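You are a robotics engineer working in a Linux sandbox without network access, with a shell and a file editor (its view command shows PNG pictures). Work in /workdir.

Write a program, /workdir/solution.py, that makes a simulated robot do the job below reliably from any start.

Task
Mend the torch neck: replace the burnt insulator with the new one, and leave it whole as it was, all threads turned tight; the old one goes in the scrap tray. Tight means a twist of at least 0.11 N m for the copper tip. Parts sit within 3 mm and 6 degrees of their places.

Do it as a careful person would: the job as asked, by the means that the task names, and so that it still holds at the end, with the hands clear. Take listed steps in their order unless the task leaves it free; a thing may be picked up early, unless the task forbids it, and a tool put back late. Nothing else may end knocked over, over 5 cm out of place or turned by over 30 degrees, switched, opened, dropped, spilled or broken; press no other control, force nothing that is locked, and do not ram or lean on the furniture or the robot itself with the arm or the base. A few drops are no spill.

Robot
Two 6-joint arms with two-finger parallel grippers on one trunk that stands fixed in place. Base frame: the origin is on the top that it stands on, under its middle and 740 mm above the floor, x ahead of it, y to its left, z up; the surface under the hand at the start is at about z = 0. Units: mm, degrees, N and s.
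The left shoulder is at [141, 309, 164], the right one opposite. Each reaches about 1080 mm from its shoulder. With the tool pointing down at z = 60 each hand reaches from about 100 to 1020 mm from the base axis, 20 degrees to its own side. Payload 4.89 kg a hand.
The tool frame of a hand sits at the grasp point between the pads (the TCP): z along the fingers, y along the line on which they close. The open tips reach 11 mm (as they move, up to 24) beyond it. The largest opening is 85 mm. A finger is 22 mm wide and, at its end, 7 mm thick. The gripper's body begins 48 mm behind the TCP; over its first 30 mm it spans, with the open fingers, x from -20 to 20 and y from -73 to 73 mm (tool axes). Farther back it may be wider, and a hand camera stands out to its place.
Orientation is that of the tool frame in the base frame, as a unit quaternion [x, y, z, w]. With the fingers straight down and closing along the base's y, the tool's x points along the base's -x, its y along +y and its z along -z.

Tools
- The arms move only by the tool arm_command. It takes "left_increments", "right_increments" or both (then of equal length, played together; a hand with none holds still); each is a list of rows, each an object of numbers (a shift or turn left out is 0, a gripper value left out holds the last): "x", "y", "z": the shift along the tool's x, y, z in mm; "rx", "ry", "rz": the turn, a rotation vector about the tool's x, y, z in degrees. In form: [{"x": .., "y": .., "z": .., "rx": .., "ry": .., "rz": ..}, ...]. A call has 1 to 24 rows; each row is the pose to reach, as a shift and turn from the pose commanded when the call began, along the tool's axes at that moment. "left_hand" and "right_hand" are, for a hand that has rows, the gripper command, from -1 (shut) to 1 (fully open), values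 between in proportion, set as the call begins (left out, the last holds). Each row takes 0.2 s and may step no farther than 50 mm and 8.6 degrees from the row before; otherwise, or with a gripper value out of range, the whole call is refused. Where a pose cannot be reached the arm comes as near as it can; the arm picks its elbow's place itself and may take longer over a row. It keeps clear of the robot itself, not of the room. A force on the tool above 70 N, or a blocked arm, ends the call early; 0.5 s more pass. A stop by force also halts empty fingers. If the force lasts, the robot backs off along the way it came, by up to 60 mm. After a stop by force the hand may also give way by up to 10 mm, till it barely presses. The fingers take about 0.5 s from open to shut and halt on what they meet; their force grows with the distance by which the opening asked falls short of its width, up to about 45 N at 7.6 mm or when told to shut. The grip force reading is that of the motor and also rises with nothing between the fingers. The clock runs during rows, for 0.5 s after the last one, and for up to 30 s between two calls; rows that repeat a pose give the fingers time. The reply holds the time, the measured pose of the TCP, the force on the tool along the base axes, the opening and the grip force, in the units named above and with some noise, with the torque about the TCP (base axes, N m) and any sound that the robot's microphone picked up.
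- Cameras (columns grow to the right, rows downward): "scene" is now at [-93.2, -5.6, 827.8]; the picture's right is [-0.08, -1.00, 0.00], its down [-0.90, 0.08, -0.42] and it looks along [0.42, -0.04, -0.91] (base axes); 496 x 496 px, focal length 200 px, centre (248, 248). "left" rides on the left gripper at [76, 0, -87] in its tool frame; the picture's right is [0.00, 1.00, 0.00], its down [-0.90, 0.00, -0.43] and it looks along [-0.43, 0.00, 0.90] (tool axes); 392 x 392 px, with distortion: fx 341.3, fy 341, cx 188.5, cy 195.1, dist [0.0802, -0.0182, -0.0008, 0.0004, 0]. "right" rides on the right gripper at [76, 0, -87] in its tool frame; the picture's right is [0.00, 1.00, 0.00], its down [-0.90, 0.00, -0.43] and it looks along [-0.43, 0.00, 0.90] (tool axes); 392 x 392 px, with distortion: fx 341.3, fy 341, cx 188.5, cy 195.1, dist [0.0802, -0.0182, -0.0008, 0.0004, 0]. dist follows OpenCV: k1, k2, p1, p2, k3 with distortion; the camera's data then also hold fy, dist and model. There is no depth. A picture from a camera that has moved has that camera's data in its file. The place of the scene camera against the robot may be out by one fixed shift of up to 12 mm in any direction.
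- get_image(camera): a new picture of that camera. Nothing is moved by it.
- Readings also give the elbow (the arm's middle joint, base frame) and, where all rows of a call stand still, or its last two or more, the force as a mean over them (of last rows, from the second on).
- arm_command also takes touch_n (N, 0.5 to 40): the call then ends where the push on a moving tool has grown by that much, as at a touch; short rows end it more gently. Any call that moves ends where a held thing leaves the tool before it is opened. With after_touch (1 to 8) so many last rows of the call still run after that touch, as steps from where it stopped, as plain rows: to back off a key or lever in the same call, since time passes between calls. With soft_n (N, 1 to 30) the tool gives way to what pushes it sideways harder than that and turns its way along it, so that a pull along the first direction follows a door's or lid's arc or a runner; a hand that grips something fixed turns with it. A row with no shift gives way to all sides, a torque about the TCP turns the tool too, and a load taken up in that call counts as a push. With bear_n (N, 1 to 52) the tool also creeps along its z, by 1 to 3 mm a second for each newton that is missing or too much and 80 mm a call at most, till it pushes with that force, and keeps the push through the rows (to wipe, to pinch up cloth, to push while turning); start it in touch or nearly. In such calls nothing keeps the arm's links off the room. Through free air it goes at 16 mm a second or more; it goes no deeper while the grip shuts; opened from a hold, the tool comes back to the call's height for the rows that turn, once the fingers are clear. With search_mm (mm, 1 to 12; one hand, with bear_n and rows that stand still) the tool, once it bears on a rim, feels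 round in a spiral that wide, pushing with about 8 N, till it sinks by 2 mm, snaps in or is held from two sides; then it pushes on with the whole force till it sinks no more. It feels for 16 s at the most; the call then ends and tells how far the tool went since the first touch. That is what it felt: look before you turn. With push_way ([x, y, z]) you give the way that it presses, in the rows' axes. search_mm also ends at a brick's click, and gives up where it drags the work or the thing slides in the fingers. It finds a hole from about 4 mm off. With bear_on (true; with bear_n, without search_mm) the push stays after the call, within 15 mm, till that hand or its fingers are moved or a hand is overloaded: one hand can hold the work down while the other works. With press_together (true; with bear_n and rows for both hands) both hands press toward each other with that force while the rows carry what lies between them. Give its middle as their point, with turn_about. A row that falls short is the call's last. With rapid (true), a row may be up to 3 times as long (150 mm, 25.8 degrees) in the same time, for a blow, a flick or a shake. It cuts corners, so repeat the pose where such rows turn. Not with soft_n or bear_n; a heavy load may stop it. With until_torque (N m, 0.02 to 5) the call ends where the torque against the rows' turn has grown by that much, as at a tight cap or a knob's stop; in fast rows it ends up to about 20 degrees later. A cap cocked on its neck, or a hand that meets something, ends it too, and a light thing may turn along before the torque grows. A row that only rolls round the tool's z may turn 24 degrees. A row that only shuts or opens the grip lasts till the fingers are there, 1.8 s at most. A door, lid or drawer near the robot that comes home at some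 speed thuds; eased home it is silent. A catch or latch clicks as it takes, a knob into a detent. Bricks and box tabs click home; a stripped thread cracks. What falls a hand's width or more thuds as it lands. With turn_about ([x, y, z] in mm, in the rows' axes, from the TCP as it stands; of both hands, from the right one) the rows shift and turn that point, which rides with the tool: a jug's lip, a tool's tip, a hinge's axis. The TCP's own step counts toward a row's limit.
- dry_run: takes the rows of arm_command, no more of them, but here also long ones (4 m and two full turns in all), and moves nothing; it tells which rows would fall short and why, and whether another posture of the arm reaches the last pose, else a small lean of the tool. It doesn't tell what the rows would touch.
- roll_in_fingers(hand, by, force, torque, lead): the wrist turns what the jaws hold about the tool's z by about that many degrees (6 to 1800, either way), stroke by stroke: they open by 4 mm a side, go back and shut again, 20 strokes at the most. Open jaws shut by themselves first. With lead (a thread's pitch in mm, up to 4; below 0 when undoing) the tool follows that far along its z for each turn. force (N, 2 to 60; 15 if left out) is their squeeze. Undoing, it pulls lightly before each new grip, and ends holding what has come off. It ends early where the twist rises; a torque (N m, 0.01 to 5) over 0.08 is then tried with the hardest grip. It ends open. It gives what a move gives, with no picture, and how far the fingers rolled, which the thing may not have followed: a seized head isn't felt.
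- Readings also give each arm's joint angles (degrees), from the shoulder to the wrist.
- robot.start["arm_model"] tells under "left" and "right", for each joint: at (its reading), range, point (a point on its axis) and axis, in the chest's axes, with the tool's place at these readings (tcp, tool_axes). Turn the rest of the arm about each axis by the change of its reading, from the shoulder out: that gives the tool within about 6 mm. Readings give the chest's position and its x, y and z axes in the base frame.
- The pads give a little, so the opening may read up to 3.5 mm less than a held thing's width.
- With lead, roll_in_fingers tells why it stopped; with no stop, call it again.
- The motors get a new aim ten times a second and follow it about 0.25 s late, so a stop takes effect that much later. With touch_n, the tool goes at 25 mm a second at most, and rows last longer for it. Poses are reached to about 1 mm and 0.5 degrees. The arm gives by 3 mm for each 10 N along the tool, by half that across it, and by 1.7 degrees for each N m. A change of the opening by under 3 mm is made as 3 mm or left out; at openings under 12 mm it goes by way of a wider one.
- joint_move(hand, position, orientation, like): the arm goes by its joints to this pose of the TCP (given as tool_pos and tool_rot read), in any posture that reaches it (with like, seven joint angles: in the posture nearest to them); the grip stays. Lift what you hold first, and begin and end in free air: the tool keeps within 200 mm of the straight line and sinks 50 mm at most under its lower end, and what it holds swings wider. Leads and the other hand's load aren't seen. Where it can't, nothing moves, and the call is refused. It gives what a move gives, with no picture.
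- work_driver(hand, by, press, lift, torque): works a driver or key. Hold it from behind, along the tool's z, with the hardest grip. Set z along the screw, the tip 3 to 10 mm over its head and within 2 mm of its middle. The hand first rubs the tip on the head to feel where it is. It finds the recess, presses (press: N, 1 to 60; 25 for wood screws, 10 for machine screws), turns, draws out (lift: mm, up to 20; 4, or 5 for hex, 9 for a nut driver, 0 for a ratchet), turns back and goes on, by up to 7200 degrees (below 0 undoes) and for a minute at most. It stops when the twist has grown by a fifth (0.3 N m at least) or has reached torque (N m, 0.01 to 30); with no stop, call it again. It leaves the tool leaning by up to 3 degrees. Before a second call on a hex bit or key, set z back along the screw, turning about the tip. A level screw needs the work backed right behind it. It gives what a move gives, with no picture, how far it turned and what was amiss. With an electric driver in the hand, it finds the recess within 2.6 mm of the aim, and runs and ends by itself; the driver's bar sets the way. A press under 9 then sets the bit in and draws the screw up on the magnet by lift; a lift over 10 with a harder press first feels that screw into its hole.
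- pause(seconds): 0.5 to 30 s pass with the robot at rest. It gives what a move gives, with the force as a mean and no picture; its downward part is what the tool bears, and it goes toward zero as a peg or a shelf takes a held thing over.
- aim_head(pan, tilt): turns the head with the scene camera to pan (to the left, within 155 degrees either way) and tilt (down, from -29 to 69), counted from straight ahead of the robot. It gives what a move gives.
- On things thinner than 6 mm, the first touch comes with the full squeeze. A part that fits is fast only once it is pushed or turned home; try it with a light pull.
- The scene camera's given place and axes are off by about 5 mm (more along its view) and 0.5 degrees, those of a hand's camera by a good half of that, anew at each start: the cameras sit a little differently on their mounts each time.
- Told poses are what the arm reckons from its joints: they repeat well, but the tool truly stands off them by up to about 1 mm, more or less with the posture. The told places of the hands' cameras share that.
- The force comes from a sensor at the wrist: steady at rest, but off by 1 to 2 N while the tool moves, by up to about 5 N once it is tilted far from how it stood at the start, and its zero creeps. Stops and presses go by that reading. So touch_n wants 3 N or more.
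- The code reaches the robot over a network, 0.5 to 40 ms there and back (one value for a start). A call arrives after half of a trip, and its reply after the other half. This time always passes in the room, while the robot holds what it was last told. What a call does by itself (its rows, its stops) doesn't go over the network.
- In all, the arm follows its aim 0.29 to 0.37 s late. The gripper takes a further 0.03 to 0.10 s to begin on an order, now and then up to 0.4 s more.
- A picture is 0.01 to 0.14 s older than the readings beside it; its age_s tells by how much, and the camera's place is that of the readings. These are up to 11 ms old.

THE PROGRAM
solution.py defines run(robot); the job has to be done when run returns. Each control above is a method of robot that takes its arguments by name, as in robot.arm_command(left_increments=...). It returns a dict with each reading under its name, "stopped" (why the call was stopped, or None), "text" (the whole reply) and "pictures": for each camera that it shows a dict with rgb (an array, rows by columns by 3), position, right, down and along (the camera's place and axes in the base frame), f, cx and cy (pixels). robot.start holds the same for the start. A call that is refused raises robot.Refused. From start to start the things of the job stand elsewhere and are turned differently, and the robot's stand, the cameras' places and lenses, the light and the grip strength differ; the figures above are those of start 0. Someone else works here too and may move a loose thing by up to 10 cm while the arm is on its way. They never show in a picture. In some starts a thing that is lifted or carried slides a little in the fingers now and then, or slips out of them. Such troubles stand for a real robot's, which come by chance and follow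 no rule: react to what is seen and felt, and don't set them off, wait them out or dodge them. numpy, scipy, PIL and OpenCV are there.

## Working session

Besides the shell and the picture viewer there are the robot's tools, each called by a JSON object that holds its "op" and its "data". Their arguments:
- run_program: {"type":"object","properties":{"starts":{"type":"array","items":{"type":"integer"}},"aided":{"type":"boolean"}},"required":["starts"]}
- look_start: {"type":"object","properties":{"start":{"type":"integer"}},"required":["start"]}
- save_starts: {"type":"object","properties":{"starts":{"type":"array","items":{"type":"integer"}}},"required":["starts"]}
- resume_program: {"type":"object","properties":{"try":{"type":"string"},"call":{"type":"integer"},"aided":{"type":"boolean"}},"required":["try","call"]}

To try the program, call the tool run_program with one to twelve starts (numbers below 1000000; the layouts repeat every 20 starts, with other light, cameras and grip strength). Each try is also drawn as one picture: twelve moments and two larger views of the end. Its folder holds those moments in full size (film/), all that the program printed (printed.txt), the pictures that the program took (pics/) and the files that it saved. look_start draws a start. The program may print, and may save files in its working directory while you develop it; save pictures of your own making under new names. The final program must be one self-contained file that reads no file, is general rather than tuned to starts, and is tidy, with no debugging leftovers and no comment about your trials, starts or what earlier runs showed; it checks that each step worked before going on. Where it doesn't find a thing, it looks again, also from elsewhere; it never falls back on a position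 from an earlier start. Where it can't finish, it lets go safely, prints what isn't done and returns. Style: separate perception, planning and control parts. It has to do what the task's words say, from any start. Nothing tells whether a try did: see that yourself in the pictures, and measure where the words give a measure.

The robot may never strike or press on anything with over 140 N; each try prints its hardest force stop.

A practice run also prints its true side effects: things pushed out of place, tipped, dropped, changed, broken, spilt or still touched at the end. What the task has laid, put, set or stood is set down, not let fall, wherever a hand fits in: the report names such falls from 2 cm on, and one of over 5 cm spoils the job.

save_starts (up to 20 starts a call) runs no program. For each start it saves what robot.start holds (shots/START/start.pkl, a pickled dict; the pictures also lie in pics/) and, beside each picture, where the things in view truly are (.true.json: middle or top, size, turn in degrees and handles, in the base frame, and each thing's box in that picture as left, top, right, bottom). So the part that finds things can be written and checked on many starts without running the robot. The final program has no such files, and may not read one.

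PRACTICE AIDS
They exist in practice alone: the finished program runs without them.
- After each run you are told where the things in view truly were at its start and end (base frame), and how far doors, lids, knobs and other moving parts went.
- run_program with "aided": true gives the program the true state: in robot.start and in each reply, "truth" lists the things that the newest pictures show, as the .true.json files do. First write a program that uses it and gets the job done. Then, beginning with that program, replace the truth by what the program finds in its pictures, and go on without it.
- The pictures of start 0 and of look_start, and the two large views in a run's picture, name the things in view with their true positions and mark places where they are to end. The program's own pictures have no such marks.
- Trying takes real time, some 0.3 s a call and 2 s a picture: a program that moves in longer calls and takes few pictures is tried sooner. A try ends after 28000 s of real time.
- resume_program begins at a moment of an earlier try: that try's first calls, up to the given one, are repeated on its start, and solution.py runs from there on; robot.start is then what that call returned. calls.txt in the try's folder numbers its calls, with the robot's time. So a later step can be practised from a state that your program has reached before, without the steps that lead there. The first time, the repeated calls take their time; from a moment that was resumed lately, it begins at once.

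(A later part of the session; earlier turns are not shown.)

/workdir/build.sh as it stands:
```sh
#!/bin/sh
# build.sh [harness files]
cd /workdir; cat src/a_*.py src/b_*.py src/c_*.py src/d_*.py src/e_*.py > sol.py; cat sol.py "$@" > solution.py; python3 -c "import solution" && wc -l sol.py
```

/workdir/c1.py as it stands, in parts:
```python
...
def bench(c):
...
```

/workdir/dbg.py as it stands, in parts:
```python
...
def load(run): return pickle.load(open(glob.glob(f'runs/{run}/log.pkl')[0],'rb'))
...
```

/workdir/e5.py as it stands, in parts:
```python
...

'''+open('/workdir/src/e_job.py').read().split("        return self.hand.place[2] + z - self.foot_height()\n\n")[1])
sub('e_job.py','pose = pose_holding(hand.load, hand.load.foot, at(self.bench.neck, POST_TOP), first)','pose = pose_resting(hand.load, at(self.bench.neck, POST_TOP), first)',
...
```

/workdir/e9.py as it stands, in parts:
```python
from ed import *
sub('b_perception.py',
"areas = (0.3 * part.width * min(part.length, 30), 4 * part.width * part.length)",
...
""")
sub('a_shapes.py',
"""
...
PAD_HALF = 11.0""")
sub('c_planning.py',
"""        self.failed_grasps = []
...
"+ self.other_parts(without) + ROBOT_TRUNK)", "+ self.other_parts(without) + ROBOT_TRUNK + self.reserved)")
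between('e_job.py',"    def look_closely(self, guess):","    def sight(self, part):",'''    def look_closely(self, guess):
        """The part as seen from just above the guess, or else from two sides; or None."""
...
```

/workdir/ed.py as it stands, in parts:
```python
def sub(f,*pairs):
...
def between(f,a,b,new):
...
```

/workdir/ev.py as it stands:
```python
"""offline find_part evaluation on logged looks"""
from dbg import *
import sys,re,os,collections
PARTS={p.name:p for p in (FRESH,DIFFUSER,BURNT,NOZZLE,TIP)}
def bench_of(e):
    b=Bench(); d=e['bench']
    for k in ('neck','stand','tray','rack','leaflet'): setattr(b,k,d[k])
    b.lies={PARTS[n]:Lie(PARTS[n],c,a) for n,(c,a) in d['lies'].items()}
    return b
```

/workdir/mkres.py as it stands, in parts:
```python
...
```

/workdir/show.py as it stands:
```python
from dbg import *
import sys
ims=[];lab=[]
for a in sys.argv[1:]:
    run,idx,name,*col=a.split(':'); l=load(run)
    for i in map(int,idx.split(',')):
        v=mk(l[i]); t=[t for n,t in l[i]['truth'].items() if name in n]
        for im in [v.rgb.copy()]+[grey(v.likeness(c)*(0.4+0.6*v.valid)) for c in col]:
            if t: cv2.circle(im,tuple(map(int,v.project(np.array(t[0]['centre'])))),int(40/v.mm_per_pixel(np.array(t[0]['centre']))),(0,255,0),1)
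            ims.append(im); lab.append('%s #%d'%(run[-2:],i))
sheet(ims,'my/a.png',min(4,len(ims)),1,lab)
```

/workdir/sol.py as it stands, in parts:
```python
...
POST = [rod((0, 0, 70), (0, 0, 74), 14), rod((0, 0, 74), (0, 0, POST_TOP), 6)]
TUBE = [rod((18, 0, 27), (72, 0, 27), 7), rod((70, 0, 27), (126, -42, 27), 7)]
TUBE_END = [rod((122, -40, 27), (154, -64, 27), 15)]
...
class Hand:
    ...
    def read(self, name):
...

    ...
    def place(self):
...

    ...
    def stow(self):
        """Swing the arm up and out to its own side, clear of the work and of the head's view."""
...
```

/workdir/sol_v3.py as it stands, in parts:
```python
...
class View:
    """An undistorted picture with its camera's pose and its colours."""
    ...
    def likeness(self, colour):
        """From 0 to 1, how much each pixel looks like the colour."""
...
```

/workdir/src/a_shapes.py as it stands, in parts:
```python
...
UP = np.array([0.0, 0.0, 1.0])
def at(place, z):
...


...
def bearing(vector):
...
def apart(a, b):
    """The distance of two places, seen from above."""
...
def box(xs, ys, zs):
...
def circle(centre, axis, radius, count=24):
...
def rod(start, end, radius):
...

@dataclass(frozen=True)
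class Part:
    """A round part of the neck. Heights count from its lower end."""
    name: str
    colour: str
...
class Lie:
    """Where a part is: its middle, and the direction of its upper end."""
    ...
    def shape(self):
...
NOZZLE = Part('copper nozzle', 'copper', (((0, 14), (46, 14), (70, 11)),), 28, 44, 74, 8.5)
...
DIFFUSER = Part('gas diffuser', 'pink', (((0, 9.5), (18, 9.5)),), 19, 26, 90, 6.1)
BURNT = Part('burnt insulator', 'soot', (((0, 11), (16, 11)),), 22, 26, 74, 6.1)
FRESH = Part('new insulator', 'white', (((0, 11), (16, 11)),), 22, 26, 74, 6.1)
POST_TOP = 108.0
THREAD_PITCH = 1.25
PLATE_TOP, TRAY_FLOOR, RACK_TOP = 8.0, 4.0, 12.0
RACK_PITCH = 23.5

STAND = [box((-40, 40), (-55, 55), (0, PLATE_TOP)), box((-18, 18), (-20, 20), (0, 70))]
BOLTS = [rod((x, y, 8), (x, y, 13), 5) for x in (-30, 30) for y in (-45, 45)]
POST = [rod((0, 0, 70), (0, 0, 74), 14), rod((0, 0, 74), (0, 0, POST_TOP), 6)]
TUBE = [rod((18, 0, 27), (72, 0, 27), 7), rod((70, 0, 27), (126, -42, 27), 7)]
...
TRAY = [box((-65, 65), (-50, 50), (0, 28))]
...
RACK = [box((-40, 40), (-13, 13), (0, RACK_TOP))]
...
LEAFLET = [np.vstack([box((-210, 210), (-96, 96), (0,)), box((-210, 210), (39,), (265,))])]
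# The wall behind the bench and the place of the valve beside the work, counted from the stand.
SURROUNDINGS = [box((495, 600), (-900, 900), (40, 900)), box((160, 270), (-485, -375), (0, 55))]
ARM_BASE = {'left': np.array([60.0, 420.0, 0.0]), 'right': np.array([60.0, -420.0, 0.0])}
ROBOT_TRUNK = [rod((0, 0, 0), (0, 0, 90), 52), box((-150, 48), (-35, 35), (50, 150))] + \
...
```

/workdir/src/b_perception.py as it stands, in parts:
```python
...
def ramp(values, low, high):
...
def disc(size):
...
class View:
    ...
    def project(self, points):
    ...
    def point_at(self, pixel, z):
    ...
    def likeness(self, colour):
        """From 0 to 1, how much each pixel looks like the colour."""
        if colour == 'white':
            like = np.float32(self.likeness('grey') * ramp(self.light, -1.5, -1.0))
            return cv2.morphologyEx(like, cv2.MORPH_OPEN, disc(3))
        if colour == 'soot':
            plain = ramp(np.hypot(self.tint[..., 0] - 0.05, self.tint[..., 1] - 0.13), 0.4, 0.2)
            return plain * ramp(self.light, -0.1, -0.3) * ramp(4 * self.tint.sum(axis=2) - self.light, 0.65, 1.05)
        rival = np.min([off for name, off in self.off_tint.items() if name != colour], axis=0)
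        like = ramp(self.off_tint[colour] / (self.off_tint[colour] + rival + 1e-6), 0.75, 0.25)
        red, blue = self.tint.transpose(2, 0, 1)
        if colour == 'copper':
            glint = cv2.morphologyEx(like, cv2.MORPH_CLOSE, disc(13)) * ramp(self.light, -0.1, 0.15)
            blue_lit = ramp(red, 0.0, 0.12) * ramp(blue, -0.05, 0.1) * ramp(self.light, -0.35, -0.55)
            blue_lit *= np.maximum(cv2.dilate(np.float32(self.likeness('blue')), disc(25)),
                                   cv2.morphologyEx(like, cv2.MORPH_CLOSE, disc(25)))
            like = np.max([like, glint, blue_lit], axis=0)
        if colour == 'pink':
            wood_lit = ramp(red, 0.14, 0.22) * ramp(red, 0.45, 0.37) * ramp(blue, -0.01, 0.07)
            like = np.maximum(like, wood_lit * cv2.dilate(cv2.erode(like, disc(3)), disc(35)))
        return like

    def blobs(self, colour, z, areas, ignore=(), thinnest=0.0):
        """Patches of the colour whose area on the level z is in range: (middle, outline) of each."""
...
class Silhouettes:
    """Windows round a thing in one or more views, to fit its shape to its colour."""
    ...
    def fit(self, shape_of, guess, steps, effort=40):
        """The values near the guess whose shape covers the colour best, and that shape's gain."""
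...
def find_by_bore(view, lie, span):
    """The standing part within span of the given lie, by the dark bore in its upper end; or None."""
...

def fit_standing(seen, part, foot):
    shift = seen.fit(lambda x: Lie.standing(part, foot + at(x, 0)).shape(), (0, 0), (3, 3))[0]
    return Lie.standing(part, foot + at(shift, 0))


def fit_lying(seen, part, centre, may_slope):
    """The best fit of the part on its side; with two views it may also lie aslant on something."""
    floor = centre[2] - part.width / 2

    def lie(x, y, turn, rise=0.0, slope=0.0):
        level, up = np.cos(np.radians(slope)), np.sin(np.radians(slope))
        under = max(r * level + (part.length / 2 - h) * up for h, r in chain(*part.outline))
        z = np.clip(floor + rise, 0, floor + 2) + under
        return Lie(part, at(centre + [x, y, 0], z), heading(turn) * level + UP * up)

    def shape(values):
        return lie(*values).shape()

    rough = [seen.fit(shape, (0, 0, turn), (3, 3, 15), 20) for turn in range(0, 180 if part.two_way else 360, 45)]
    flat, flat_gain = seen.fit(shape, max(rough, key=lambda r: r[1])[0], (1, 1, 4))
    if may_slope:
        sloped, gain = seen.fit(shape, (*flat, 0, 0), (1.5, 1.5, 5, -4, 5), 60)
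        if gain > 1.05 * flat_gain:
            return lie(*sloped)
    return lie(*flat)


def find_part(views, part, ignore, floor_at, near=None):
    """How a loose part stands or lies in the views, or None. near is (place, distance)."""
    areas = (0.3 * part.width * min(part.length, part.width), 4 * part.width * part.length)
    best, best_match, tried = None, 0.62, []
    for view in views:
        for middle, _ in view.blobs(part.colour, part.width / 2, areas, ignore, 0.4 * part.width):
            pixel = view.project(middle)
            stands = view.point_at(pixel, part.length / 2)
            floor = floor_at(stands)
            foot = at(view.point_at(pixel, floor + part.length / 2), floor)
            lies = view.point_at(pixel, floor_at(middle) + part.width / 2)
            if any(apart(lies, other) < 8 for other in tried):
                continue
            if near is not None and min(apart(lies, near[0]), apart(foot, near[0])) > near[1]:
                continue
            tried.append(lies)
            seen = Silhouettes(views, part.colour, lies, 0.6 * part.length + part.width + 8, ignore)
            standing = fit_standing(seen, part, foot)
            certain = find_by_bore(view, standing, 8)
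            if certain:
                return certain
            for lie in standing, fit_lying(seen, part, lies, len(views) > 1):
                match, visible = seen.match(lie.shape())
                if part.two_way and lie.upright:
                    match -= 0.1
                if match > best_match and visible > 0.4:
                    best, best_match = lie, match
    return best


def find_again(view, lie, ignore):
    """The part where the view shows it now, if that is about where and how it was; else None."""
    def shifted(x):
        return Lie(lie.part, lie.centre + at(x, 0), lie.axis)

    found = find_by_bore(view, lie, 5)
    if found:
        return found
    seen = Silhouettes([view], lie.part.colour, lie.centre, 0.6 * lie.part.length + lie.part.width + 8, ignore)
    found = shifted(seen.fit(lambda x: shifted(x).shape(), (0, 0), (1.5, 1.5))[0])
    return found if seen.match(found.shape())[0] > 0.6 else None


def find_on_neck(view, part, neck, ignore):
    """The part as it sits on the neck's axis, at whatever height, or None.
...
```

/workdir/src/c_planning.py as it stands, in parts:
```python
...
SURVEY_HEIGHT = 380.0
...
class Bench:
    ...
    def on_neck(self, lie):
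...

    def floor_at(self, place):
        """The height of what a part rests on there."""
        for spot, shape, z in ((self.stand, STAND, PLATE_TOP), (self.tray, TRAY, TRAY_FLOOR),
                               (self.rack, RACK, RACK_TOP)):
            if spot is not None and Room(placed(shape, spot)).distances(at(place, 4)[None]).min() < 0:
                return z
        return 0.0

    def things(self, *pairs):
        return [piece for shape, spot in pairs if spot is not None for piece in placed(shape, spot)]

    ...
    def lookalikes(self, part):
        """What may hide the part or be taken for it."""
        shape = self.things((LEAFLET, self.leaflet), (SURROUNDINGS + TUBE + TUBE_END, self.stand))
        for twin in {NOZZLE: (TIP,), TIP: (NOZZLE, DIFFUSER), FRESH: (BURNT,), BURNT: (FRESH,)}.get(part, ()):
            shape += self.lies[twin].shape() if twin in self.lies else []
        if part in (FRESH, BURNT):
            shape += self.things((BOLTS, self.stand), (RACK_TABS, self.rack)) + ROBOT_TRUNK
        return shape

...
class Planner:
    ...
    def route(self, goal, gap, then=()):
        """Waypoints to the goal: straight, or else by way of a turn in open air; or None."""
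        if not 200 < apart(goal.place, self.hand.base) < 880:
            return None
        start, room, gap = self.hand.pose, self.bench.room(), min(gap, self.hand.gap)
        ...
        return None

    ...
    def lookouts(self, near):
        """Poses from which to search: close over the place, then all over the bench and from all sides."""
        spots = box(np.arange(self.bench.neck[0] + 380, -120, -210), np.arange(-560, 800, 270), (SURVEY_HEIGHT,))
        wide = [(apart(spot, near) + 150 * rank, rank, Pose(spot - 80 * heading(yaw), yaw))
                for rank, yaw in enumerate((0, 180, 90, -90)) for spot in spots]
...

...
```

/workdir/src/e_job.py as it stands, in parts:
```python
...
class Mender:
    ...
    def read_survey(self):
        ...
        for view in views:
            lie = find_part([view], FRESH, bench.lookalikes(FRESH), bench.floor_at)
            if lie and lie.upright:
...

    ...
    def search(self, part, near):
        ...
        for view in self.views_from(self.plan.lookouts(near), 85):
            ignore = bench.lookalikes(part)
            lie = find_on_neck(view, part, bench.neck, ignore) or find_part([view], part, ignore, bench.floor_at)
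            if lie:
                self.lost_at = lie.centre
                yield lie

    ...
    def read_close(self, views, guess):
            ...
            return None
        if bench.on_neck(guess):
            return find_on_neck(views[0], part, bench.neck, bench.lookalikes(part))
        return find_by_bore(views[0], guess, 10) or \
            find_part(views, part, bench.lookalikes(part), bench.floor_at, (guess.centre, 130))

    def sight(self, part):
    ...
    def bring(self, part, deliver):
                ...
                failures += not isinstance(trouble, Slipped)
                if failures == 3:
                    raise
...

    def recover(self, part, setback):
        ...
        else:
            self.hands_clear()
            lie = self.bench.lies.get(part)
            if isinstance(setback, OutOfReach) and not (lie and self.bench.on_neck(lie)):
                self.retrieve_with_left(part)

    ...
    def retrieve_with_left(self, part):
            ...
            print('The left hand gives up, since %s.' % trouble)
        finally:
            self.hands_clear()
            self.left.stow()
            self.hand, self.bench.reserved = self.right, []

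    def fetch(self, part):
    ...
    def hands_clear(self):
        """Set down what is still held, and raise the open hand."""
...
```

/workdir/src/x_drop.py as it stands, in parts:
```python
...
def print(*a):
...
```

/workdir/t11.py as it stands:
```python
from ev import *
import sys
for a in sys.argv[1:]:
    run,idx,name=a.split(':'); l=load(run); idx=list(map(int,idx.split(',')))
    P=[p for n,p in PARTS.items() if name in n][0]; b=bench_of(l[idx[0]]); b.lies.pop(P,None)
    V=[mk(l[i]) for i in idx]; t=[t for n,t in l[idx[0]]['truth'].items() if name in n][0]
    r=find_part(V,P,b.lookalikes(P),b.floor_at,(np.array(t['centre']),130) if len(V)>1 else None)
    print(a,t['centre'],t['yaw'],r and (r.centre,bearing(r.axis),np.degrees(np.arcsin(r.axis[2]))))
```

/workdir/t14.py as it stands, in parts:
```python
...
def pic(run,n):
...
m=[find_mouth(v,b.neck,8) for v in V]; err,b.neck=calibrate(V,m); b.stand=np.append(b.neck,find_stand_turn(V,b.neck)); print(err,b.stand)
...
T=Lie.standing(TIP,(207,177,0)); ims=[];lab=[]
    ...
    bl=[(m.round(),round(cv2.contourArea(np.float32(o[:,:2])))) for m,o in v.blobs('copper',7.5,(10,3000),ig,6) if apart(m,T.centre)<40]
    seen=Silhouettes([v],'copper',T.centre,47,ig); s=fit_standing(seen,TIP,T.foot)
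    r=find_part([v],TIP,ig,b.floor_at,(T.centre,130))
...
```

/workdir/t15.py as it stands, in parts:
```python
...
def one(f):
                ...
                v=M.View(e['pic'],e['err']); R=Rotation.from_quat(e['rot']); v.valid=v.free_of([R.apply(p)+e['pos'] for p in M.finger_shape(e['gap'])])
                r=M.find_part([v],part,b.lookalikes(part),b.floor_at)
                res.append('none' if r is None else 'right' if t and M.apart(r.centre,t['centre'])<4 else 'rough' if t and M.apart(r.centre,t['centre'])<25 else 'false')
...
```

```bash
cd /workdir; grep -n "floor_at\|PLATE_TOP\|RACK_TOP\|TRAY_FLOOR" src/[a-e]_*.py | cut -c1-140; cat > e10.py <<'E'
from ed import *
sub('a_shapes.py',
"PLATE_TOP, TRAY_FLOOR, RACK_TOP = 8.0, 4.0, 12.0","SHOULDER, PLATE_TOP, TRAY_FLOOR, RACK_TOP = 44.0, 8.0, 4.0, 12.0",
"box((-18, 18), (-20, 20), (0, 70))]","box((-18, 18), (-22, 22), (0, SHOULDER))]",
"POST = [rod((0, 0, 70), (0, 0, 74), 14), rod((0, 0, 74), (0, 0, POST_TOP), 6)]",
"POST = [rod((0, 0, SHOULDER), (0, 0, 66), 10), rod((0, 0, 66), (0, 0, 74), 14), rod((0, 0, 74), (0, 0, POST_TOP), 6)]",
"""# The wall behind the bench and the place of the valve beside the work, counted from the stand.
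SURROUNDINGS = [box((495, 600), (-900, 900), (40, 900)), box((160, 270), (-485, -375), (0, 55))]
""","""# Counted from the stand: the bench; the wall behind it, the valve's place and the tables at its ends.
BENCH_TOP = [box((-375, 475), (-620, 620), (0,))]
SURROUNDINGS = [box((495, 600), (-900, 900), (40, 900)), box((160, 270), (-485, -375), (0, 55))] + \\
               [box((-375, 495), ys, (0, 200)) for ys in ((-1400, -670), (670, 1400))]
""")
between('c_planning.py',"    def floor_at(self, place):","    def things(self",'''    def faces(self):
        """The level faces on which a part may come to rest, the highest first."""
        levels = ((self.stand, [circle(0 * UP, UP, 10)], POST_TOP), (self.stand, STAND[1:], SHOULDER),
                  (self.rack, RACK, RACK_TOP), (self.stand, STAND[:1], PLATE_TOP), (self.tray, TRAY, TRAY_FLOOR),
                  (self.stand, BENCH_TOP, 0.0))
        return [Face(piece, z) for spot, shape, z in levels for piece in self.things((shape, spot))]

''')
sub('c_planning.py',
"TIP: (NOZZLE, DIFFUSER), FRESH: (BURNT,), BURNT: (FRESH,)}.get(part, ()):","TIP: (NOZZLE, DIFFUSER, BURNT), FRESH: (BURNT,), BURNT: (FRESH,)}.get(part, ()):",
"""        if not 200 < apart(goal.place, self.hand.base) < 880:
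""","""        out = at(goal.place - self.hand.base, 0)
        if not 200 < np.linalg.norm(out) < 880 or abs(bearing(out)) > 135:
""",
"""        spots = box(np.arange(self.bench.neck[0] + 380, -120, -210), np.arange(-560, 800, 270), (SURVEY_HEIGHT,))
""","""        spots = at(self.bench.neck, SURVEY_HEIGHT) + box(np.arange(380, -300, -210), np.arange(-540, 541, 270), (0,))
""")
sub('a_shapes.py',"""

@dataclass(frozen=True)
class Part:""",'''

class Face:
    """The outline of a convex piece as a level face at the height z."""

    def __init__(self, piece, z):
        self.outline, self.z = cv2.convexHull(np.float32(piece[:, :2])), z

    def inset(self, place):
        """How far the place is inside the face's edge."""
        return cv2.pointPolygonTest(self.outline, (float(place[0]), float(place[1])), True)


@dataclass(frozen=True)
class Part:''')
between('b_perception.py',"def find_part(views","def find_again(",'''def resting_places(view, pixel, rise, faces):
    """Where the middle of a thing seen at the pixel may be, if that is rise above one of the faces."""
    places = [view.point_at(pixel, face.z + rise) for face in faces]
    return [place for k, place in enumerate(places)
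            if faces[k].inset(place) > 0 and all(higher.inset(place) < 5 for higher in faces[:k])]


def find_part(views, part, ignore, faces, near=None):
    """How a loose part stands or lies in the views, or None. near is (place, distance)."""
    areas = (0.3 * part.width * min(part.length, part.width), 4 * part.width * part.length)
    guesses = [(view, upright, centre) for view in views
               for middle, _ in view.blobs(part.colour, part.width / 2, areas, ignore, 0.4 * part.width)
               for upright, height in ((True, part.length), (False, part.width))
               for centre in resting_places(view, view.project(middle), height / 2, faces[1 - upright:])
               if near is None or apart(centre, near[0]) < near[1]]
    best, best_match, tried = None, 0.62, {True: [], False: []}
    for view, upright, centre in guesses:
        if any(np.linalg.norm(centre - other) < 7 for other in tried[upright]):
            continue
        tried[upright].append(centre)
        seen = Silhouettes(views, part.colour, centre, 0.6 * part.length + part.width + 8, ignore)
        lie = fit_standing(seen, part, centre) if upright else fit_lying(seen, part, centre, len(views) > 1)
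        certain = upright and find_by_bore(view, lie, 8)
        if certain:
            return certain
        match, visible = seen.match(lie.shape())
        if part.two_way and lie.upright:
            match -= 0.1
        if match > best_match and visible > 0.4:
            best, best_match = lie, match
    return best


''')
between('b_perception.py',"def fit_standing(","def fit_lying(",'''def fit_standing(seen, part, centre):
    shift = seen.fit(lambda x: Lie(part, centre + at(x, 0), UP).shape(), (0, 0), (3, 3))[0]
    return Lie(part, centre + at(shift, 0), UP)


''')
s=open('src/e_job.py').read().replace('bench.floor_at','bench.faces()'); open('src/e_job.py','w').write(s)
sub('e_job.py',
"""        if bench.on_neck(guess):
            return find_on_neck(views[0], part, bench.neck, bench.lookalikes(part))
        return find_by_bore(views[0], guess, 10) or \\
            find_part(views, part, bench.lookalikes(part), bench.faces(), (guess.centre, 130))
""","""        ignore = bench.lookalikes(part)
        on_axis = bench.on_neck(guess) and find_on_neck(views[0], part, bench.neck, ignore)
        return on_axis or find_by_bore(views[0], guess, 10) or \\
            find_part(views, part, ignore, bench.faces(), (guess.centre, 130))
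""",
"if failures == 3:","if failures == 3 or self.hand is self.left:",
"""        finally:
            self.hands_clear()
            self.left.stow()
            self.hand, self.bench.reserved = self.right, []
""","""        self.hands_clear()
        self.left.stow()
        self.hand, self.bench.reserved = self.right, []
""")
E
python3 e10.py; sed -i 's/b\.floor_at/b.faces()/g' t11.py t13.py t14.py; sed -i 's/b\.floor_at/(b.floor_at if M is sol_v3 else b.faces())/' t15.py; sed -i 's/s=fit_standing(seen,TIP,T.foot)/s=fit_standing(seen,TIP,T.centre)/; s/, b.faces()(T.centre)//' t14.py; ./build.sh; python3 t11.py 058_start45:9:tip 058_start45:10:tip 058_start45:12:tip 058_start45:17:tip 058_start45:10,11:tip 058_start45:13,14:tip 058_start44:18:burnt 058_start44:19:burnt 058_start44:21:burnt 058_start44:25:burnt 058_start44:28:burnt 058_start47:95:new 058_start47:104:new; python3 t13.py
```

```text
src/a_shapes.py:151:PLATE_TOP, TRAY_FLOOR, RACK_TOP = 8.0, 4.0, 12.0
src/a_shapes.py:154:STAND = [box((-40, 40), (-55, 55), (0, PLATE_TOP)), box((-18, 18), (-20, 20), (0, 70))]
src/a_shapes.py:162:RACK = [box((-40, 40), (-13, 13), (0, RACK_TOP))]
src/b_perception.py:235:              for middle, _ in view.blobs('blue', PLATE_TOP, (3500, 16000))]
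src/b_perception.py:273:        holes = [(view.point_at((u, v), RACK_TOP), hollow[v, u]) for v, u in np.argwhere(peaks)]
src/b_perception.py:321:def find_part(views, part, ignore, floor_at, near=None):
src/b_perception.py:329:            floor = floor_at(stands)
src/b_perception.py:331:            lies = view.point_at(pixel, floor_at(middle) + part.width / 2)
src/c_planning.py:29:    def floor_at(self, place):
src/c_planning.py:31:        for spot, shape, z in ((self.stand, STAND, PLATE_TOP), (self.tray, TRAY, TRAY_FLOOR),
src/c_planning.py:32:                               (self.rack, RACK, RACK_TOP)):
src/e_job.py:114:            lie = find_part([view], FRESH, bench.lookalikes(FRESH), bench.floor_at)
src/e_job.py:136:            lie = find_on_neck(view, part, bench.neck, ignore) or find_part([view], part, ignore, bench.floor_at)
src/e_job.py:163:            find_part(views, part, bench.lookalikes(part), bench.floor_at, (guess.centre, 130))
src/e_job.py:370:            way = self.plan.placing(at(bench.tray, TRAY_FLOOR), rise=40)
src/e_job.py:374:            if low and colour_share(hand.look(), 'red', circle(at(hand.place, TRAY_FLOOR), UP, 24)) > 0.7:
src/e_job.py:375:                self.release(self.resting_lie(TRAY_FLOOR))
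src/e_job.py:384:        lie = find_part([view], BURNT, bench.lookalikes(BURNT), bench.floor_at, (bench.tray, 80))
1715 sol.py
058_start45:9:tip [317.0, 126.0, 64.0] -134.0 (array([326.1 , 128.88,  28.  ]), 0.0, np.float64(90.0))
058_start45:10:tip [317.0, 126.0, 64.0] -134.0 (array([301.47, 125.85,  28.  ]), 0.0, np.float64(90.0))
058_start45:12:tip [317.0, 126.0, 64.0] -134.0 (array([305.92, 128.81,  28.  ]), 0.0, np.float64(90.0))
058_start45:17:tip [317.0, 126.0, 64.0] -134.0 (array([316.33, 128.51,  64.  ]), 0.0, np.float64(90.0))
058_start45:10,11:tip [317.0, 126.0, 64.0] -134.0 (array([316.89, 125.86,  64.  ]), 0.0, np.float64(90.0))
058_start45:13,14:tip [317.0, 126.0, 64.0] -134.0 (array([317.35, 126.24,  64.  ]), 0.0, np.float64(90.0))
058_start44:18:burnt [305.0, 41.0, 111.0] -89.0 (array([302.47,  36.37, 116.  ]), 0.0, np.float64(90.0))
058_start44:19:burnt [305.0, 41.0, 111.0] -89.0 None
058_start44:21:burnt [305.0, 41.0, 111.0] -89.0 (array([256.54,  51.25,   8.  ]), 0.0, np.float64(90.0))
058_start44:25:burnt [305.0, 41.0, 111.0] -89.0 (array([300.13,  36.67, 116.  ]), 0.0, np.float64(90.0))
058_start44:28:burnt [305.0, 41.0, 111.0] -89.0 (array([301.84,  47.15,  52.  ]), 0.0, np.float64(90.0))
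058_start47:95:new [99.0, -403.0, 11.0] 59.0 None
058_start47:104:new [99.0, -403.0, 11.0] 59.0 None
027_start21 [22, 23] copper nozzle [221.0, 62.0, 151.0] 45 None None
029_start25 [21, 22] copper nozzle [770.0, -266.0, 14.0] 90 [ 0.06 -2.64  0.  ] 0.0
034_start25 [19, 20] copper nozzle [770.0, -266.0, 14.0] 90 [-0.31 -2.98  0.  ] 0.0
042_start10 [38, 39] copper tip [416.0, 30.0, 7.0] 90 [ 2.89 -2.06  0.  ] 0.0
047_start20 [7, 8] gas diffuser [252.0, 136.0, 9.0] 90 [0.86 1.6  3.58] 7
047_start20 [16, 17] gas diffuser [252.0, 136.0, 9.0] 90 None None
81
```

```bash
cd /workdir; python3 - <<'E'
from ed import *
sub('a_shapes.py',"TUBE = [rod((18","""# Where the middle of a part may be that is perched on the post or on the stand's block.
POST_PERCH, SHOULDER_PERCH = [circle(0 * UP, UP, 14)], [box((-21, 21), (-25, 25), (0,))]
TUBE = [rod((18""")
sub('c_planning.py',"((self.stand, [circle(0 * UP, UP, 10)], POST_TOP), (self.stand, STAND[1:], SHOULDER),","((self.stand, POST_PERCH, POST_TOP), (self.stand, SHOULDER_PERCH, SHOULDER),")
E
./build.sh;  python3 t11.py 058_start45:9:tip 058_start45:10:tip 058_start45:12:tip 058_start45:17:tip 058_start44:18:burnt 058_start44:19:burnt 058_start44:21:burnt 058_start44:25:burnt 058_start44:28:burnt; python3 show.py 058_start44:18,19,21,28:burnt:soot; mkdir -p /tmp/old; cp sol_v4.py /tmp/old/sol.py; cp ev.py dbg.py data.py /tmp/old; sed 's/b.faces()/b.floor_at/' t13.py > /tmp/old/t13.py; PYTHONPATH=/workdir python3 /tmp/old/t13.py; timeout 400 python3 t15.py
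```

```text
1717 sol.py
058_start45:9:tip [317.0, 126.0, 64.0] -134.0 (array([326.1 , 128.88,  28.  ]), 0.0, np.float64(90.0))
058_start45:10:tip [317.0, 126.0, 64.0] -134.0 (array([317.35, 126.22,  64.  ]), 0.0, np.float64(90.0))
058_start45:12:tip [317.0, 126.0, 64.0] -134.0 (array([316.6 , 126.72,  64.  ]), 0.0, np.float64(90.0))
058_start45:17:tip [317.0, 126.0, 64.0] -134.0 (array([316.33, 128.51,  64.  ]), 0.0, np.float64(90.0))
058_start44:18:burnt [305.0, 41.0, 111.0] -89.0 (array([302.47,  36.37, 116.  ]), 0.0, np.float64(90.0))
058_start44:19:burnt [305.0, 41.0, 111.0] -89.0 None
058_start44:21:burnt [305.0, 41.0, 111.0] -89.0 (array([256.54,  51.25,   8.  ]), 0.0, np.float64(90.0))
058_start44:25:burnt [305.0, 41.0, 111.0] -89.0 (array([300.13,  36.67, 116.  ]), 0.0, np.float64(90.0))
058_start44:28:burnt [305.0, 41.0, 111.0] -89.0 (array([302.65,  50.99,  55.  ]), -9.653350577354189, np.float64(0.0))
('NOZZLE', False, 'false', 'false') 3
('NOZZLE', False, 'none', 'none') 4
('NOZZLE', True, 'false', 'false') 1
('NOZZLE', True, 'none', 'false') 2
('NOZZLE', True, 'none', 'none') 298
('NOZZLE', True, 'none', 'rough') 1
('NOZZLE', True, 'right', 'right') 100
('NOZZLE', True, 'right', 'rough') 3
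('NOZZLE', True, 'rough', 'right') 2
('NOZZLE', True, 'rough', 'rough') 42
('TIP', False, 'false', 'false') 12
('TIP', False, 'false', 'none') 1
('TIP', False, 'none', 'false') 1
('TIP', False, 'none', 'none') 198
('TIP', True, 'false', 'false') 4
('TIP', True, 'false', 'none') 2
('TIP', True, 'none', 'none') 101
('TIP', True, 'none', 'right') 3
('TIP', True, 'none', 'rough') 3
('TIP', True, 'right', 'false') 1
('TIP', True, 'right', 'right') 97
('TIP', True, 'right', 'rough') 1
('TIP', True, 'rough', 'rough') 32
[('042_start10', 73, 'TIP', True, 'false', 'none'), ('042_start10', 98, 'TIP', True, 'false', 'none'), ('050_start13', 58, 'TIP', False, 'none', 'false'), ('050_start31', 53, 'TIP', False, 'false', 'none'), ('056_start14', 33, 'NOZZLE', True, 'none', 'false'), ('058_start43', 23, 'TIP', True, 'right', 'false'), ('058_start44', 158, 'NOZZLE', True, 'none', 'false')]Traceback (most recent call last):
  File "/tmp/old/t13.py", line 2, in <module>
    from ev import *
  File "/tmp/old/ev.py", line 2, in <module>
    from dbg import *
  File "/tmp/old/dbg.py", line 1, in <module>
    from data import *; from sol import *
    ^^^^^^^^^^^^^^^^^^
  File "/tmp/old/data.py", line 1, in <module>
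    import pickle,glob,numpy as np,cv2,os
ModuleNotFoundError: No module named 'cv2'
```

View /workdir/my/a.png

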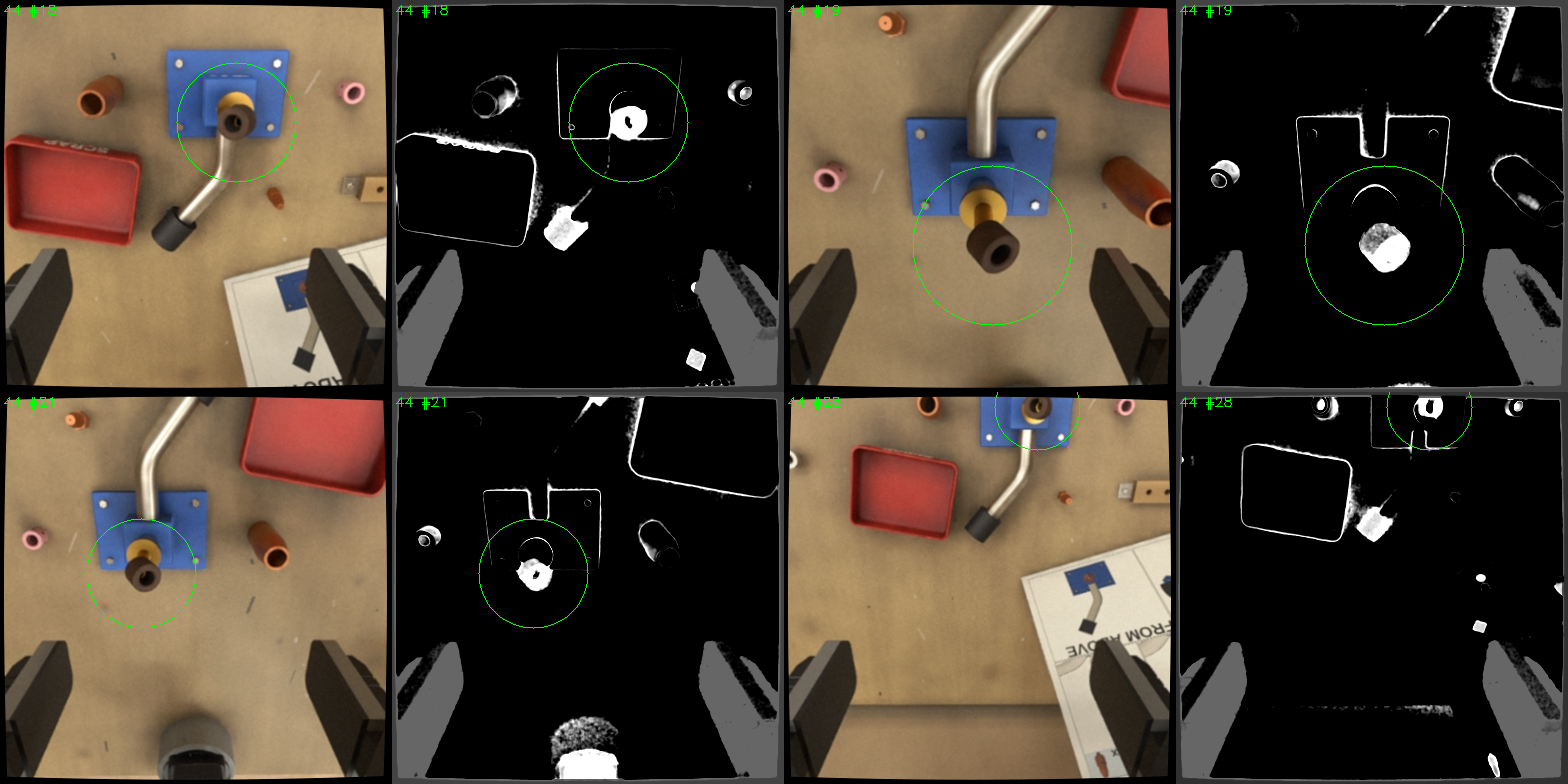

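```bash
cd /workdir; sed -i 's/, 4 \* part.width \* part.length)/, 7 * part.width * part.length)/' src/b_perception.py; ./build.sh; python3 t11.py 058_start44:19:burnt 056_start14:33:nozzle 058_start43:23:tip 058_start44:158:nozzle;  python3 show.py 056_start14:33:nozzle:copper 058_start43:23:tip:copper 058_start44:158:nozzle:copper; PYTHONPATH=$PYTHONPATH:/workdir python3 /tmp/old/t13.py
```

```text
1717 sol.py
058_start44:19:burnt [305.0, 41.0, 111.0] -89.0 (array([236.1 ,  25.18,   8.  ]), 0.0, np.float64(90.0))
056_start14:33:nozzle [270.0, 41.0, 35.0] -90.0 (array([401.51,  41.24,  18.  ]), -101.26921373349916, np.float64(0.0))
058_start43:23:tip [225.0, -35.0, 20.0] -172.0 (array([314.65, -87.67,  11.  ]), -66.1827511783888, np.float64(0.0))
058_start44:158:nozzle [-312.0, 213.0, -726.0] -90.0 (array([ 439.43, -149.07,   18.  ]), 74.66362731142078, np.float64(0.0))
027_start21 [22, 23] copper nozzle [221.0, 62.0, 151.0] 45 None None
029_start25 [21, 22] copper nozzle [770.0, -266.0, 14.0] 90 [ 0.06 -2.64  0.  ] 0.0
034_start25 [19, 20] copper nozzle [770.0, -266.0, 14.0] 90 [-0.31 -2.98  0.  ] 0.0
042_start10 [38, 39] copper tip [416.0, 30.0, 7.0] 90 [ 2.89 -2.06  0.  ] 0.0
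047_start20 [7, 8] gas diffuser [252.0, 136.0, 9.0] 90 [0.86 1.6  3.58] 7
047_start20 [16, 17] gas diffuser [252.0, 136.0, 9.0] 90 None None
81
```

View /workdir/my/a.png

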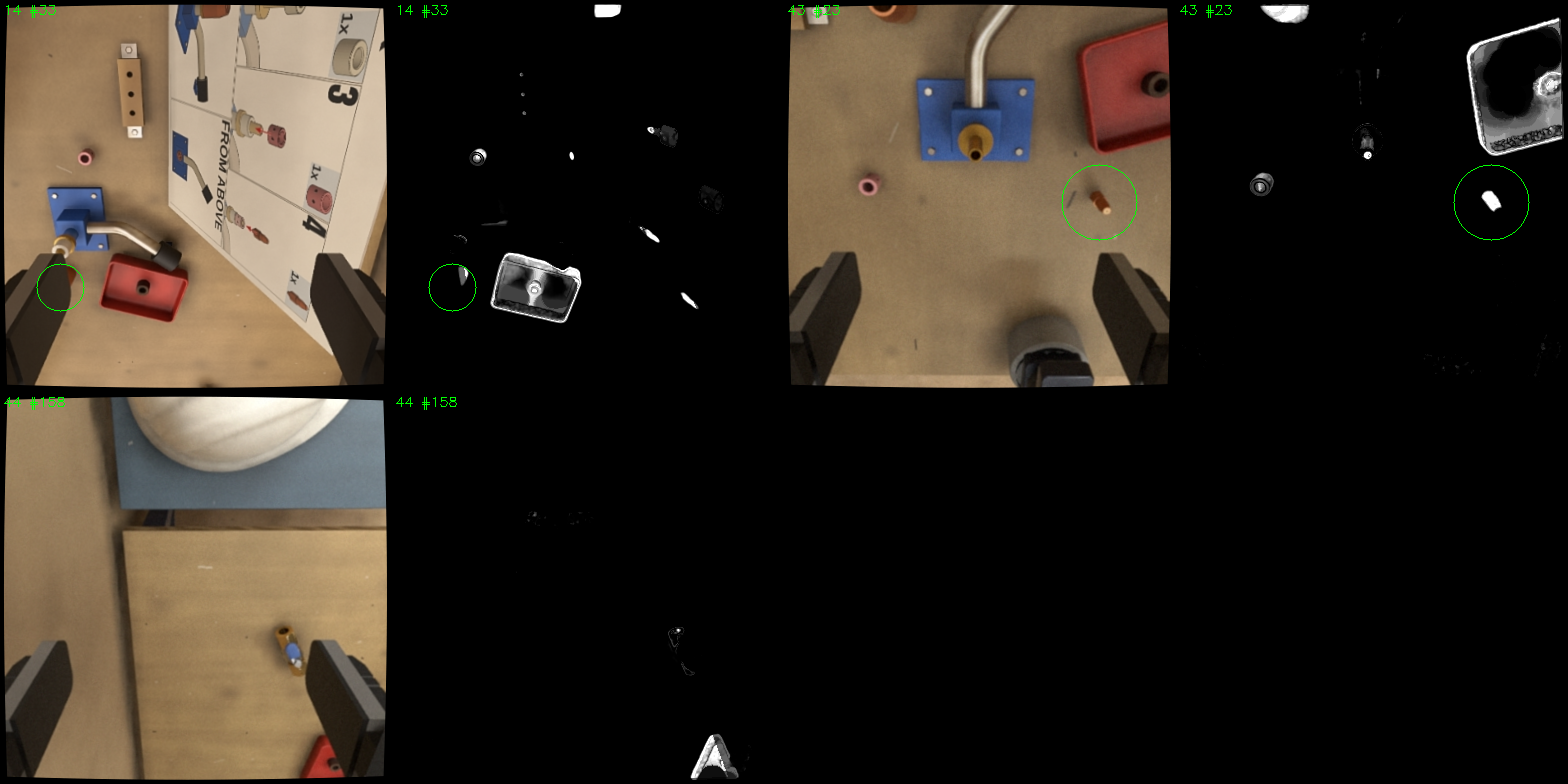

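```bash
cd /workdir; cat > t17.py <<'E'
exec(open('t14.py').read().split('T=Lie')[0])
import sol_v3
def added(e):
    v=mk(e); o=sol_v3.View(e['pic']); m=(v.likeness('copper')>0.5)&(o.likeness('copper')<0.5)
    return m.sum(),np.percentile(v.tint[m],[5,50,95],axis=0).T.ravel(),np.percentile(v.light[m],[5,50,95])
for n in (245,256,283,292): print(n,*added(dict(pic=pic(run,n))))
for r,i in (('056_start14',33),('058_start43',23),('058_start44',158)): print(r,*added(load(r)[i]))
E
python3 t17.py
```

```text
[-0.86 -1.09  0.07 -0.04 -0.09 -0.05] [154.8  145.65   0.  ]
245 83 [0.11 0.22 0.28 0.15 0.3  0.46] [-1.01 -0.84 -0.57]
256 90 [0.09 0.17 0.29 0.08 0.25 0.46] [-2.57 -0.88 -0.56]
283 274 [0.1  0.22 0.36 0.12 0.24 0.34] [-2.63 -1.19 -1.01]
292 107 [0.11 0.2  0.29 0.08 0.16 0.4 ] [-2.52 -0.69 -0.55]
056_start14 442 [0.12 0.61 0.79 0.06 0.15 0.18] [-1.32 -0.76 -0.55]
058_start43 1116 [0.1  0.47 0.75 0.06 0.17 0.22] [-2.25 -0.76 -0.54]
058_start44 403 [0.11 0.84 0.94 0.05 0.1  0.14] [-1.21 -0.84 -0.67]
```

```bash
cd /workdir; python3 - <<'E'
from ed import *
sub('b_perception.py',"cv2.morphologyEx(like, cv2.MORPH_CLOSE, disc(25)))","cv2.morphologyEx(like, cv2.MORPH_CLOSE, disc(25)) * ramp(red - blue, 0.3, 0.15))")
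E
./build.sh; python3 t17.py; python3 t14.py | cut -c1-130; python3 t11.py 056_start14:33:nozzle 058_start43:23:tip 058_start44:158:nozzle; python3 mkres.py 058_start45:137.7:6 058_start44:277.6:1 058_start43:301.6:1 ; ./build.sh src/z_trace.py src/x_resume.py
```

```text
1717 sol.py
[-0.86 -1.09  0.07 -0.04 -0.09 -0.05] [154.8  145.65   0.  ]
245 83 [0.11 0.22 0.28 0.15 0.3  0.46] [-1.01 -0.84 -0.57]
256 89 [0.09 0.17 0.29 0.08 0.25 0.47] [-2.57 -0.89 -0.56]
283 270 [0.1  0.22 0.34 0.12 0.25 0.34] [-2.63 -1.19 -1.01]
292 104 [0.11 0.2  0.28 0.08 0.17 0.4 ] [-2.52 -0.7  -0.55]
056_start14 73 [0.07 0.15 0.27 0.06 0.11 0.19] [-1.52 -0.86 -0.51]
058_start43 281 [0.08 0.14 0.34 0.04 0.09 0.25] [-2.56 -0.92 -0.64]
058_start44 65 [0.08 0.14 0.23 0.07 0.09 0.17] [-2.48 -0.94 -0.69]
[-0.86 -1.09  0.07 -0.04 -0.09 -0.05] [154.8  145.65   0.  ]
241 [(array([209., 178.,   8.]), 237)] [205.98 177.47  20.  ] [0.96 1.  ] (array([206.07, 177.43,  20.  ]), array([0., 0., 1.]))
245 [(array([208., 178.,   8.]), 130)] [205.73 176.87  20.  ] [0.86 1.  ] (array([205.77, 176.79,  20.  ]), array([0., 0., 1.]))
250 [(array([205., 177.,   8.]), 205)] [206.34 176.5   20.  ] [0.95 1.  ] (array([206.35, 176.48,  20.  ]), array([0., 0., 1.]))
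256 [(array([207., 178.,   8.]), 158)] [206.17 176.58  20.  ] [0.87 1.  ] (array([206.09, 176.53,  20.  ]), array([0., 0., 1.]))
260 [(array([214., 178.,   8.]), 295)] [204.89 178.41  20.  ] [0.91 1.  ] (array([205.01, 178.34,  20.  ]), array([0., 0., 1.]))
264 [(array([209., 178.,   8.]), 153)] [206.1  178.33  20.  ] [0.87 1.  ] (array([206.17, 178.53,  20.  ]), array([0., 0., 1.]))
270 [(array([208., 184.,   8.]), 273)] [205.94 177.04  20.  ] [0.87 1.  ] (array([206.  , 177.05,  20.  ]), array([0., 0., 1.]))
274 [(array([204., 173.,   8.]), 196)] [206.67 175.86  20.  ] [0.92 1.  ] (array([206.97, 175.97,  20.  ]), array([0., 0., 1.]))
279 [(array([219., 179.,   8.]), 399)] [202.41 178.99  20.  ] [0.84 1.  ] (array([216.79, 176.76,   7.  ]), array([ 0.99, -0.15,  
283 [(array([214., 178.,   8.]), 314)] [207.13 177.1   20.  ] [0.93 1.  ] (array([207.07, 177.23,  20.  ]), array([0., 0., 1.]))
287 [(array([204., 180.,   8.]), 272)] [206.78 176.5   20.  ] [0.92 1.  ] (array([206.95, 176.25,  20.  ]), array([0., 0., 1.]))
292 [(array([206., 178.,   8.]), 154)] [205.94 176.43  20.  ] [0.86 1.  ] (array([206.02, 176.46,  20.  ]), array([0., 0., 1.]))
056_start14:33:nozzle [270.0, 41.0, 35.0] -90.0 None
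058_start43:23:tip [225.0, -35.0, 20.0] -172.0 (array([226.81, -34.43,  20.  ]), 0.0, np.float64(90.0))
058_start44:158:nozzle [-312.0, 213.0, -726.0] -90.0 None
058_start45 call 80 step 2 ['burnt insulator', 'gas diffuser', 'new insulator', 'copper nozzle']
058_start44 call 198 step 4 ['new insulator', 'copper nozzle', 'copper tip', 'gas diffuser']
058_start43 call 215 step 5 ['copper nozzle', 'copper tip', 'gas diffuser', 'burnt insulator']
1717 sol.py
```

{"op": "resume_program", "data": {"try": "058_start45", "call": 80, "aided": true}}

```text
start 45: the program ran to its end; ended at 418 s after 209 calls; force stops 0; side effects: none; picture: runs/059_start45/film.png
truly, at the start (base frame, mm): new insulator middle [230.0, 75.0, 8.0], turned -44.0 degrees; copper nozzle middle [305.0, 145.0, 109.0], turned -90.0 degrees; neck scrap top [360.0, -103.0, 4.0], turned -103.0 degrees; leaflet middle [569.0, 406.0, 133.0], turned -106.0 degrees; ball valve lever middle [526.0, -299.0, 48.0], turned to 0.0 degrees (shut 90.0, open 0.0); scrap tray middle [360.0, -103.0, 14.0], turned -103.0 degrees; ball valve middle [520.0, -285.0, 22.0], turned -65.0 degrees
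truly, at the end (base frame, mm): copper nozzle middle [299.0, 40.0, 35.0], turned -90.0 degrees; burnt insulator middle [360.0, -103.0, 12.0], turned -90.0 degrees; neck scrap top [360.0, -103.0, 4.0], turned -103.0 degrees; scrap tray middle [360.0, -103.0, 14.0], turned -103.0 degrees; ball valve lever middle [526.0, -299.0, 48.0], turned to 0.0 degrees (shut 90.0, open 0.0); ball valve middle [520.0, -285.0, 22.0], turned -65.0 degrees
truly, parts that move: ball valve lever turns from 90 (shut) to 0 (open) degrees: 0 at the start, 0 to 0 on the way, 0 at the end
done unscrewing the tip
done taking off the diffuser
done scrapping the burnt insulator
done fitting the new insulator
done fitting the diffuser
done screwing the tip in tight
real 301 sim 418
```

{"op": "resume_program", "data": {"try": "058_start44", "call": 198, "aided": true}}

```text
start 44: the program ran to its end; ended at 334 s after 47 calls; force stops 0; side effects: none; picture: runs/060_start44/film.png
truly, at the start (base frame, mm): copper nozzle middle [305.0, 45.0, 109.0], turned -90.0 degrees; neck scrap top [401.0, -109.0, 4.0], turned -100.0 degrees; leaflet middle [551.0, 282.0, 133.0], turned -72.0 degrees; ball valve lever middle [526.0, -399.0, 48.0], turned to 0.0 degrees (shut 90.0, open 0.0); ball valve middle [520.0, -385.0, 22.0], turned -65.0 degrees; scrap tray middle [401.0, -109.0, 14.0], turned -100.0 degrees
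truly, at the end (base frame, mm): new insulator middle [358.0, -248.0, 8.0], turned 23.0 degrees; gas diffuser middle [301.0, 160.0, 9.0], turned -90.0 degrees; copper tip middle [406.0, 100.0, 20.0], turned -169.0 degrees; copper nozzle middle [300.0, -65.0, 35.0], turned -14.0 degrees; burnt insulator middle [390.0, -102.0, 12.0], turned -45.0 degrees; neck scrap top [401.0, -109.0, 4.0], turned -100.0 degrees; scrap tray middle [401.0, -109.0, 14.0], turned -100.0 degrees
truly, parts that move: ball valve lever turns from 90 (shut) to 0 (open) degrees: 0 at the start, 0 to 0 on the way, 0 at the end
done scrapping the burnt insulator
real 52 sim 334
```

{"op": "resume_program", "data": {"try": "058_start43", "call": 215, "aided": true}}

```text
start 43: the program ran to its end; ended at 726 s after 303 calls; force stops 0; side effects: none; picture: runs/061_start43/film.png
truly, at the start (base frame, mm): copper nozzle middle [305.0, 95.0, 109.0], turned -90.0 degrees; neck scrap top [343.0, -69.0, 4.0], turned -74.0 degrees; leaflet middle [527.0, 382.0, 133.0], turned -71.0 degrees; scrap tray middle [343.0, -69.0, 14.0], turned -74.0 degrees; ball valve lever middle [526.0, -349.0, 48.0], turned to 0.0 degrees (shut 90.0, open 0.0); ball valve middle [520.0, -335.0, 22.0], turned -65.0 degrees
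truly, at the end (base frame, mm): new insulator middle [305.0, 95.0, 82.0], turned -157.0 degrees; copper tip middle [225.0, -35.0, 20.0], turned -172.0 degrees; copper nozzle middle [405.0, 160.0, 35.0], turned -90.0 degrees; burnt insulator middle [342.0, -70.0, 12.0], turned -15.0 degrees; neck scrap top [343.0, -69.0, 4.0], turned -74.0 degrees; scrap tray middle [343.0, -69.0, 14.0], turned -74.0 degrees; ball valve lever middle [526.0, -349.0, 48.0], turned to 0.0 degrees (shut 90.0, open 0.0); ball valve middle [520.0, -335.0, 22.0], turned -65.0 degrees
truly, parts that move: ball valve lever turns from 90 (shut) to 0 (open) degrees: 0 at the start, 0 to 0 on the way, 0 at the end
Trying again, since the new insulator was not found within reach.
done fitting the new insulator
real 419 sim 726
```

```bash
cd /workdir; cp sol.py sol_v5.py; ./build.sh src/z_trace.py src/x_drop.py
```

```text
1717 sol.py
```

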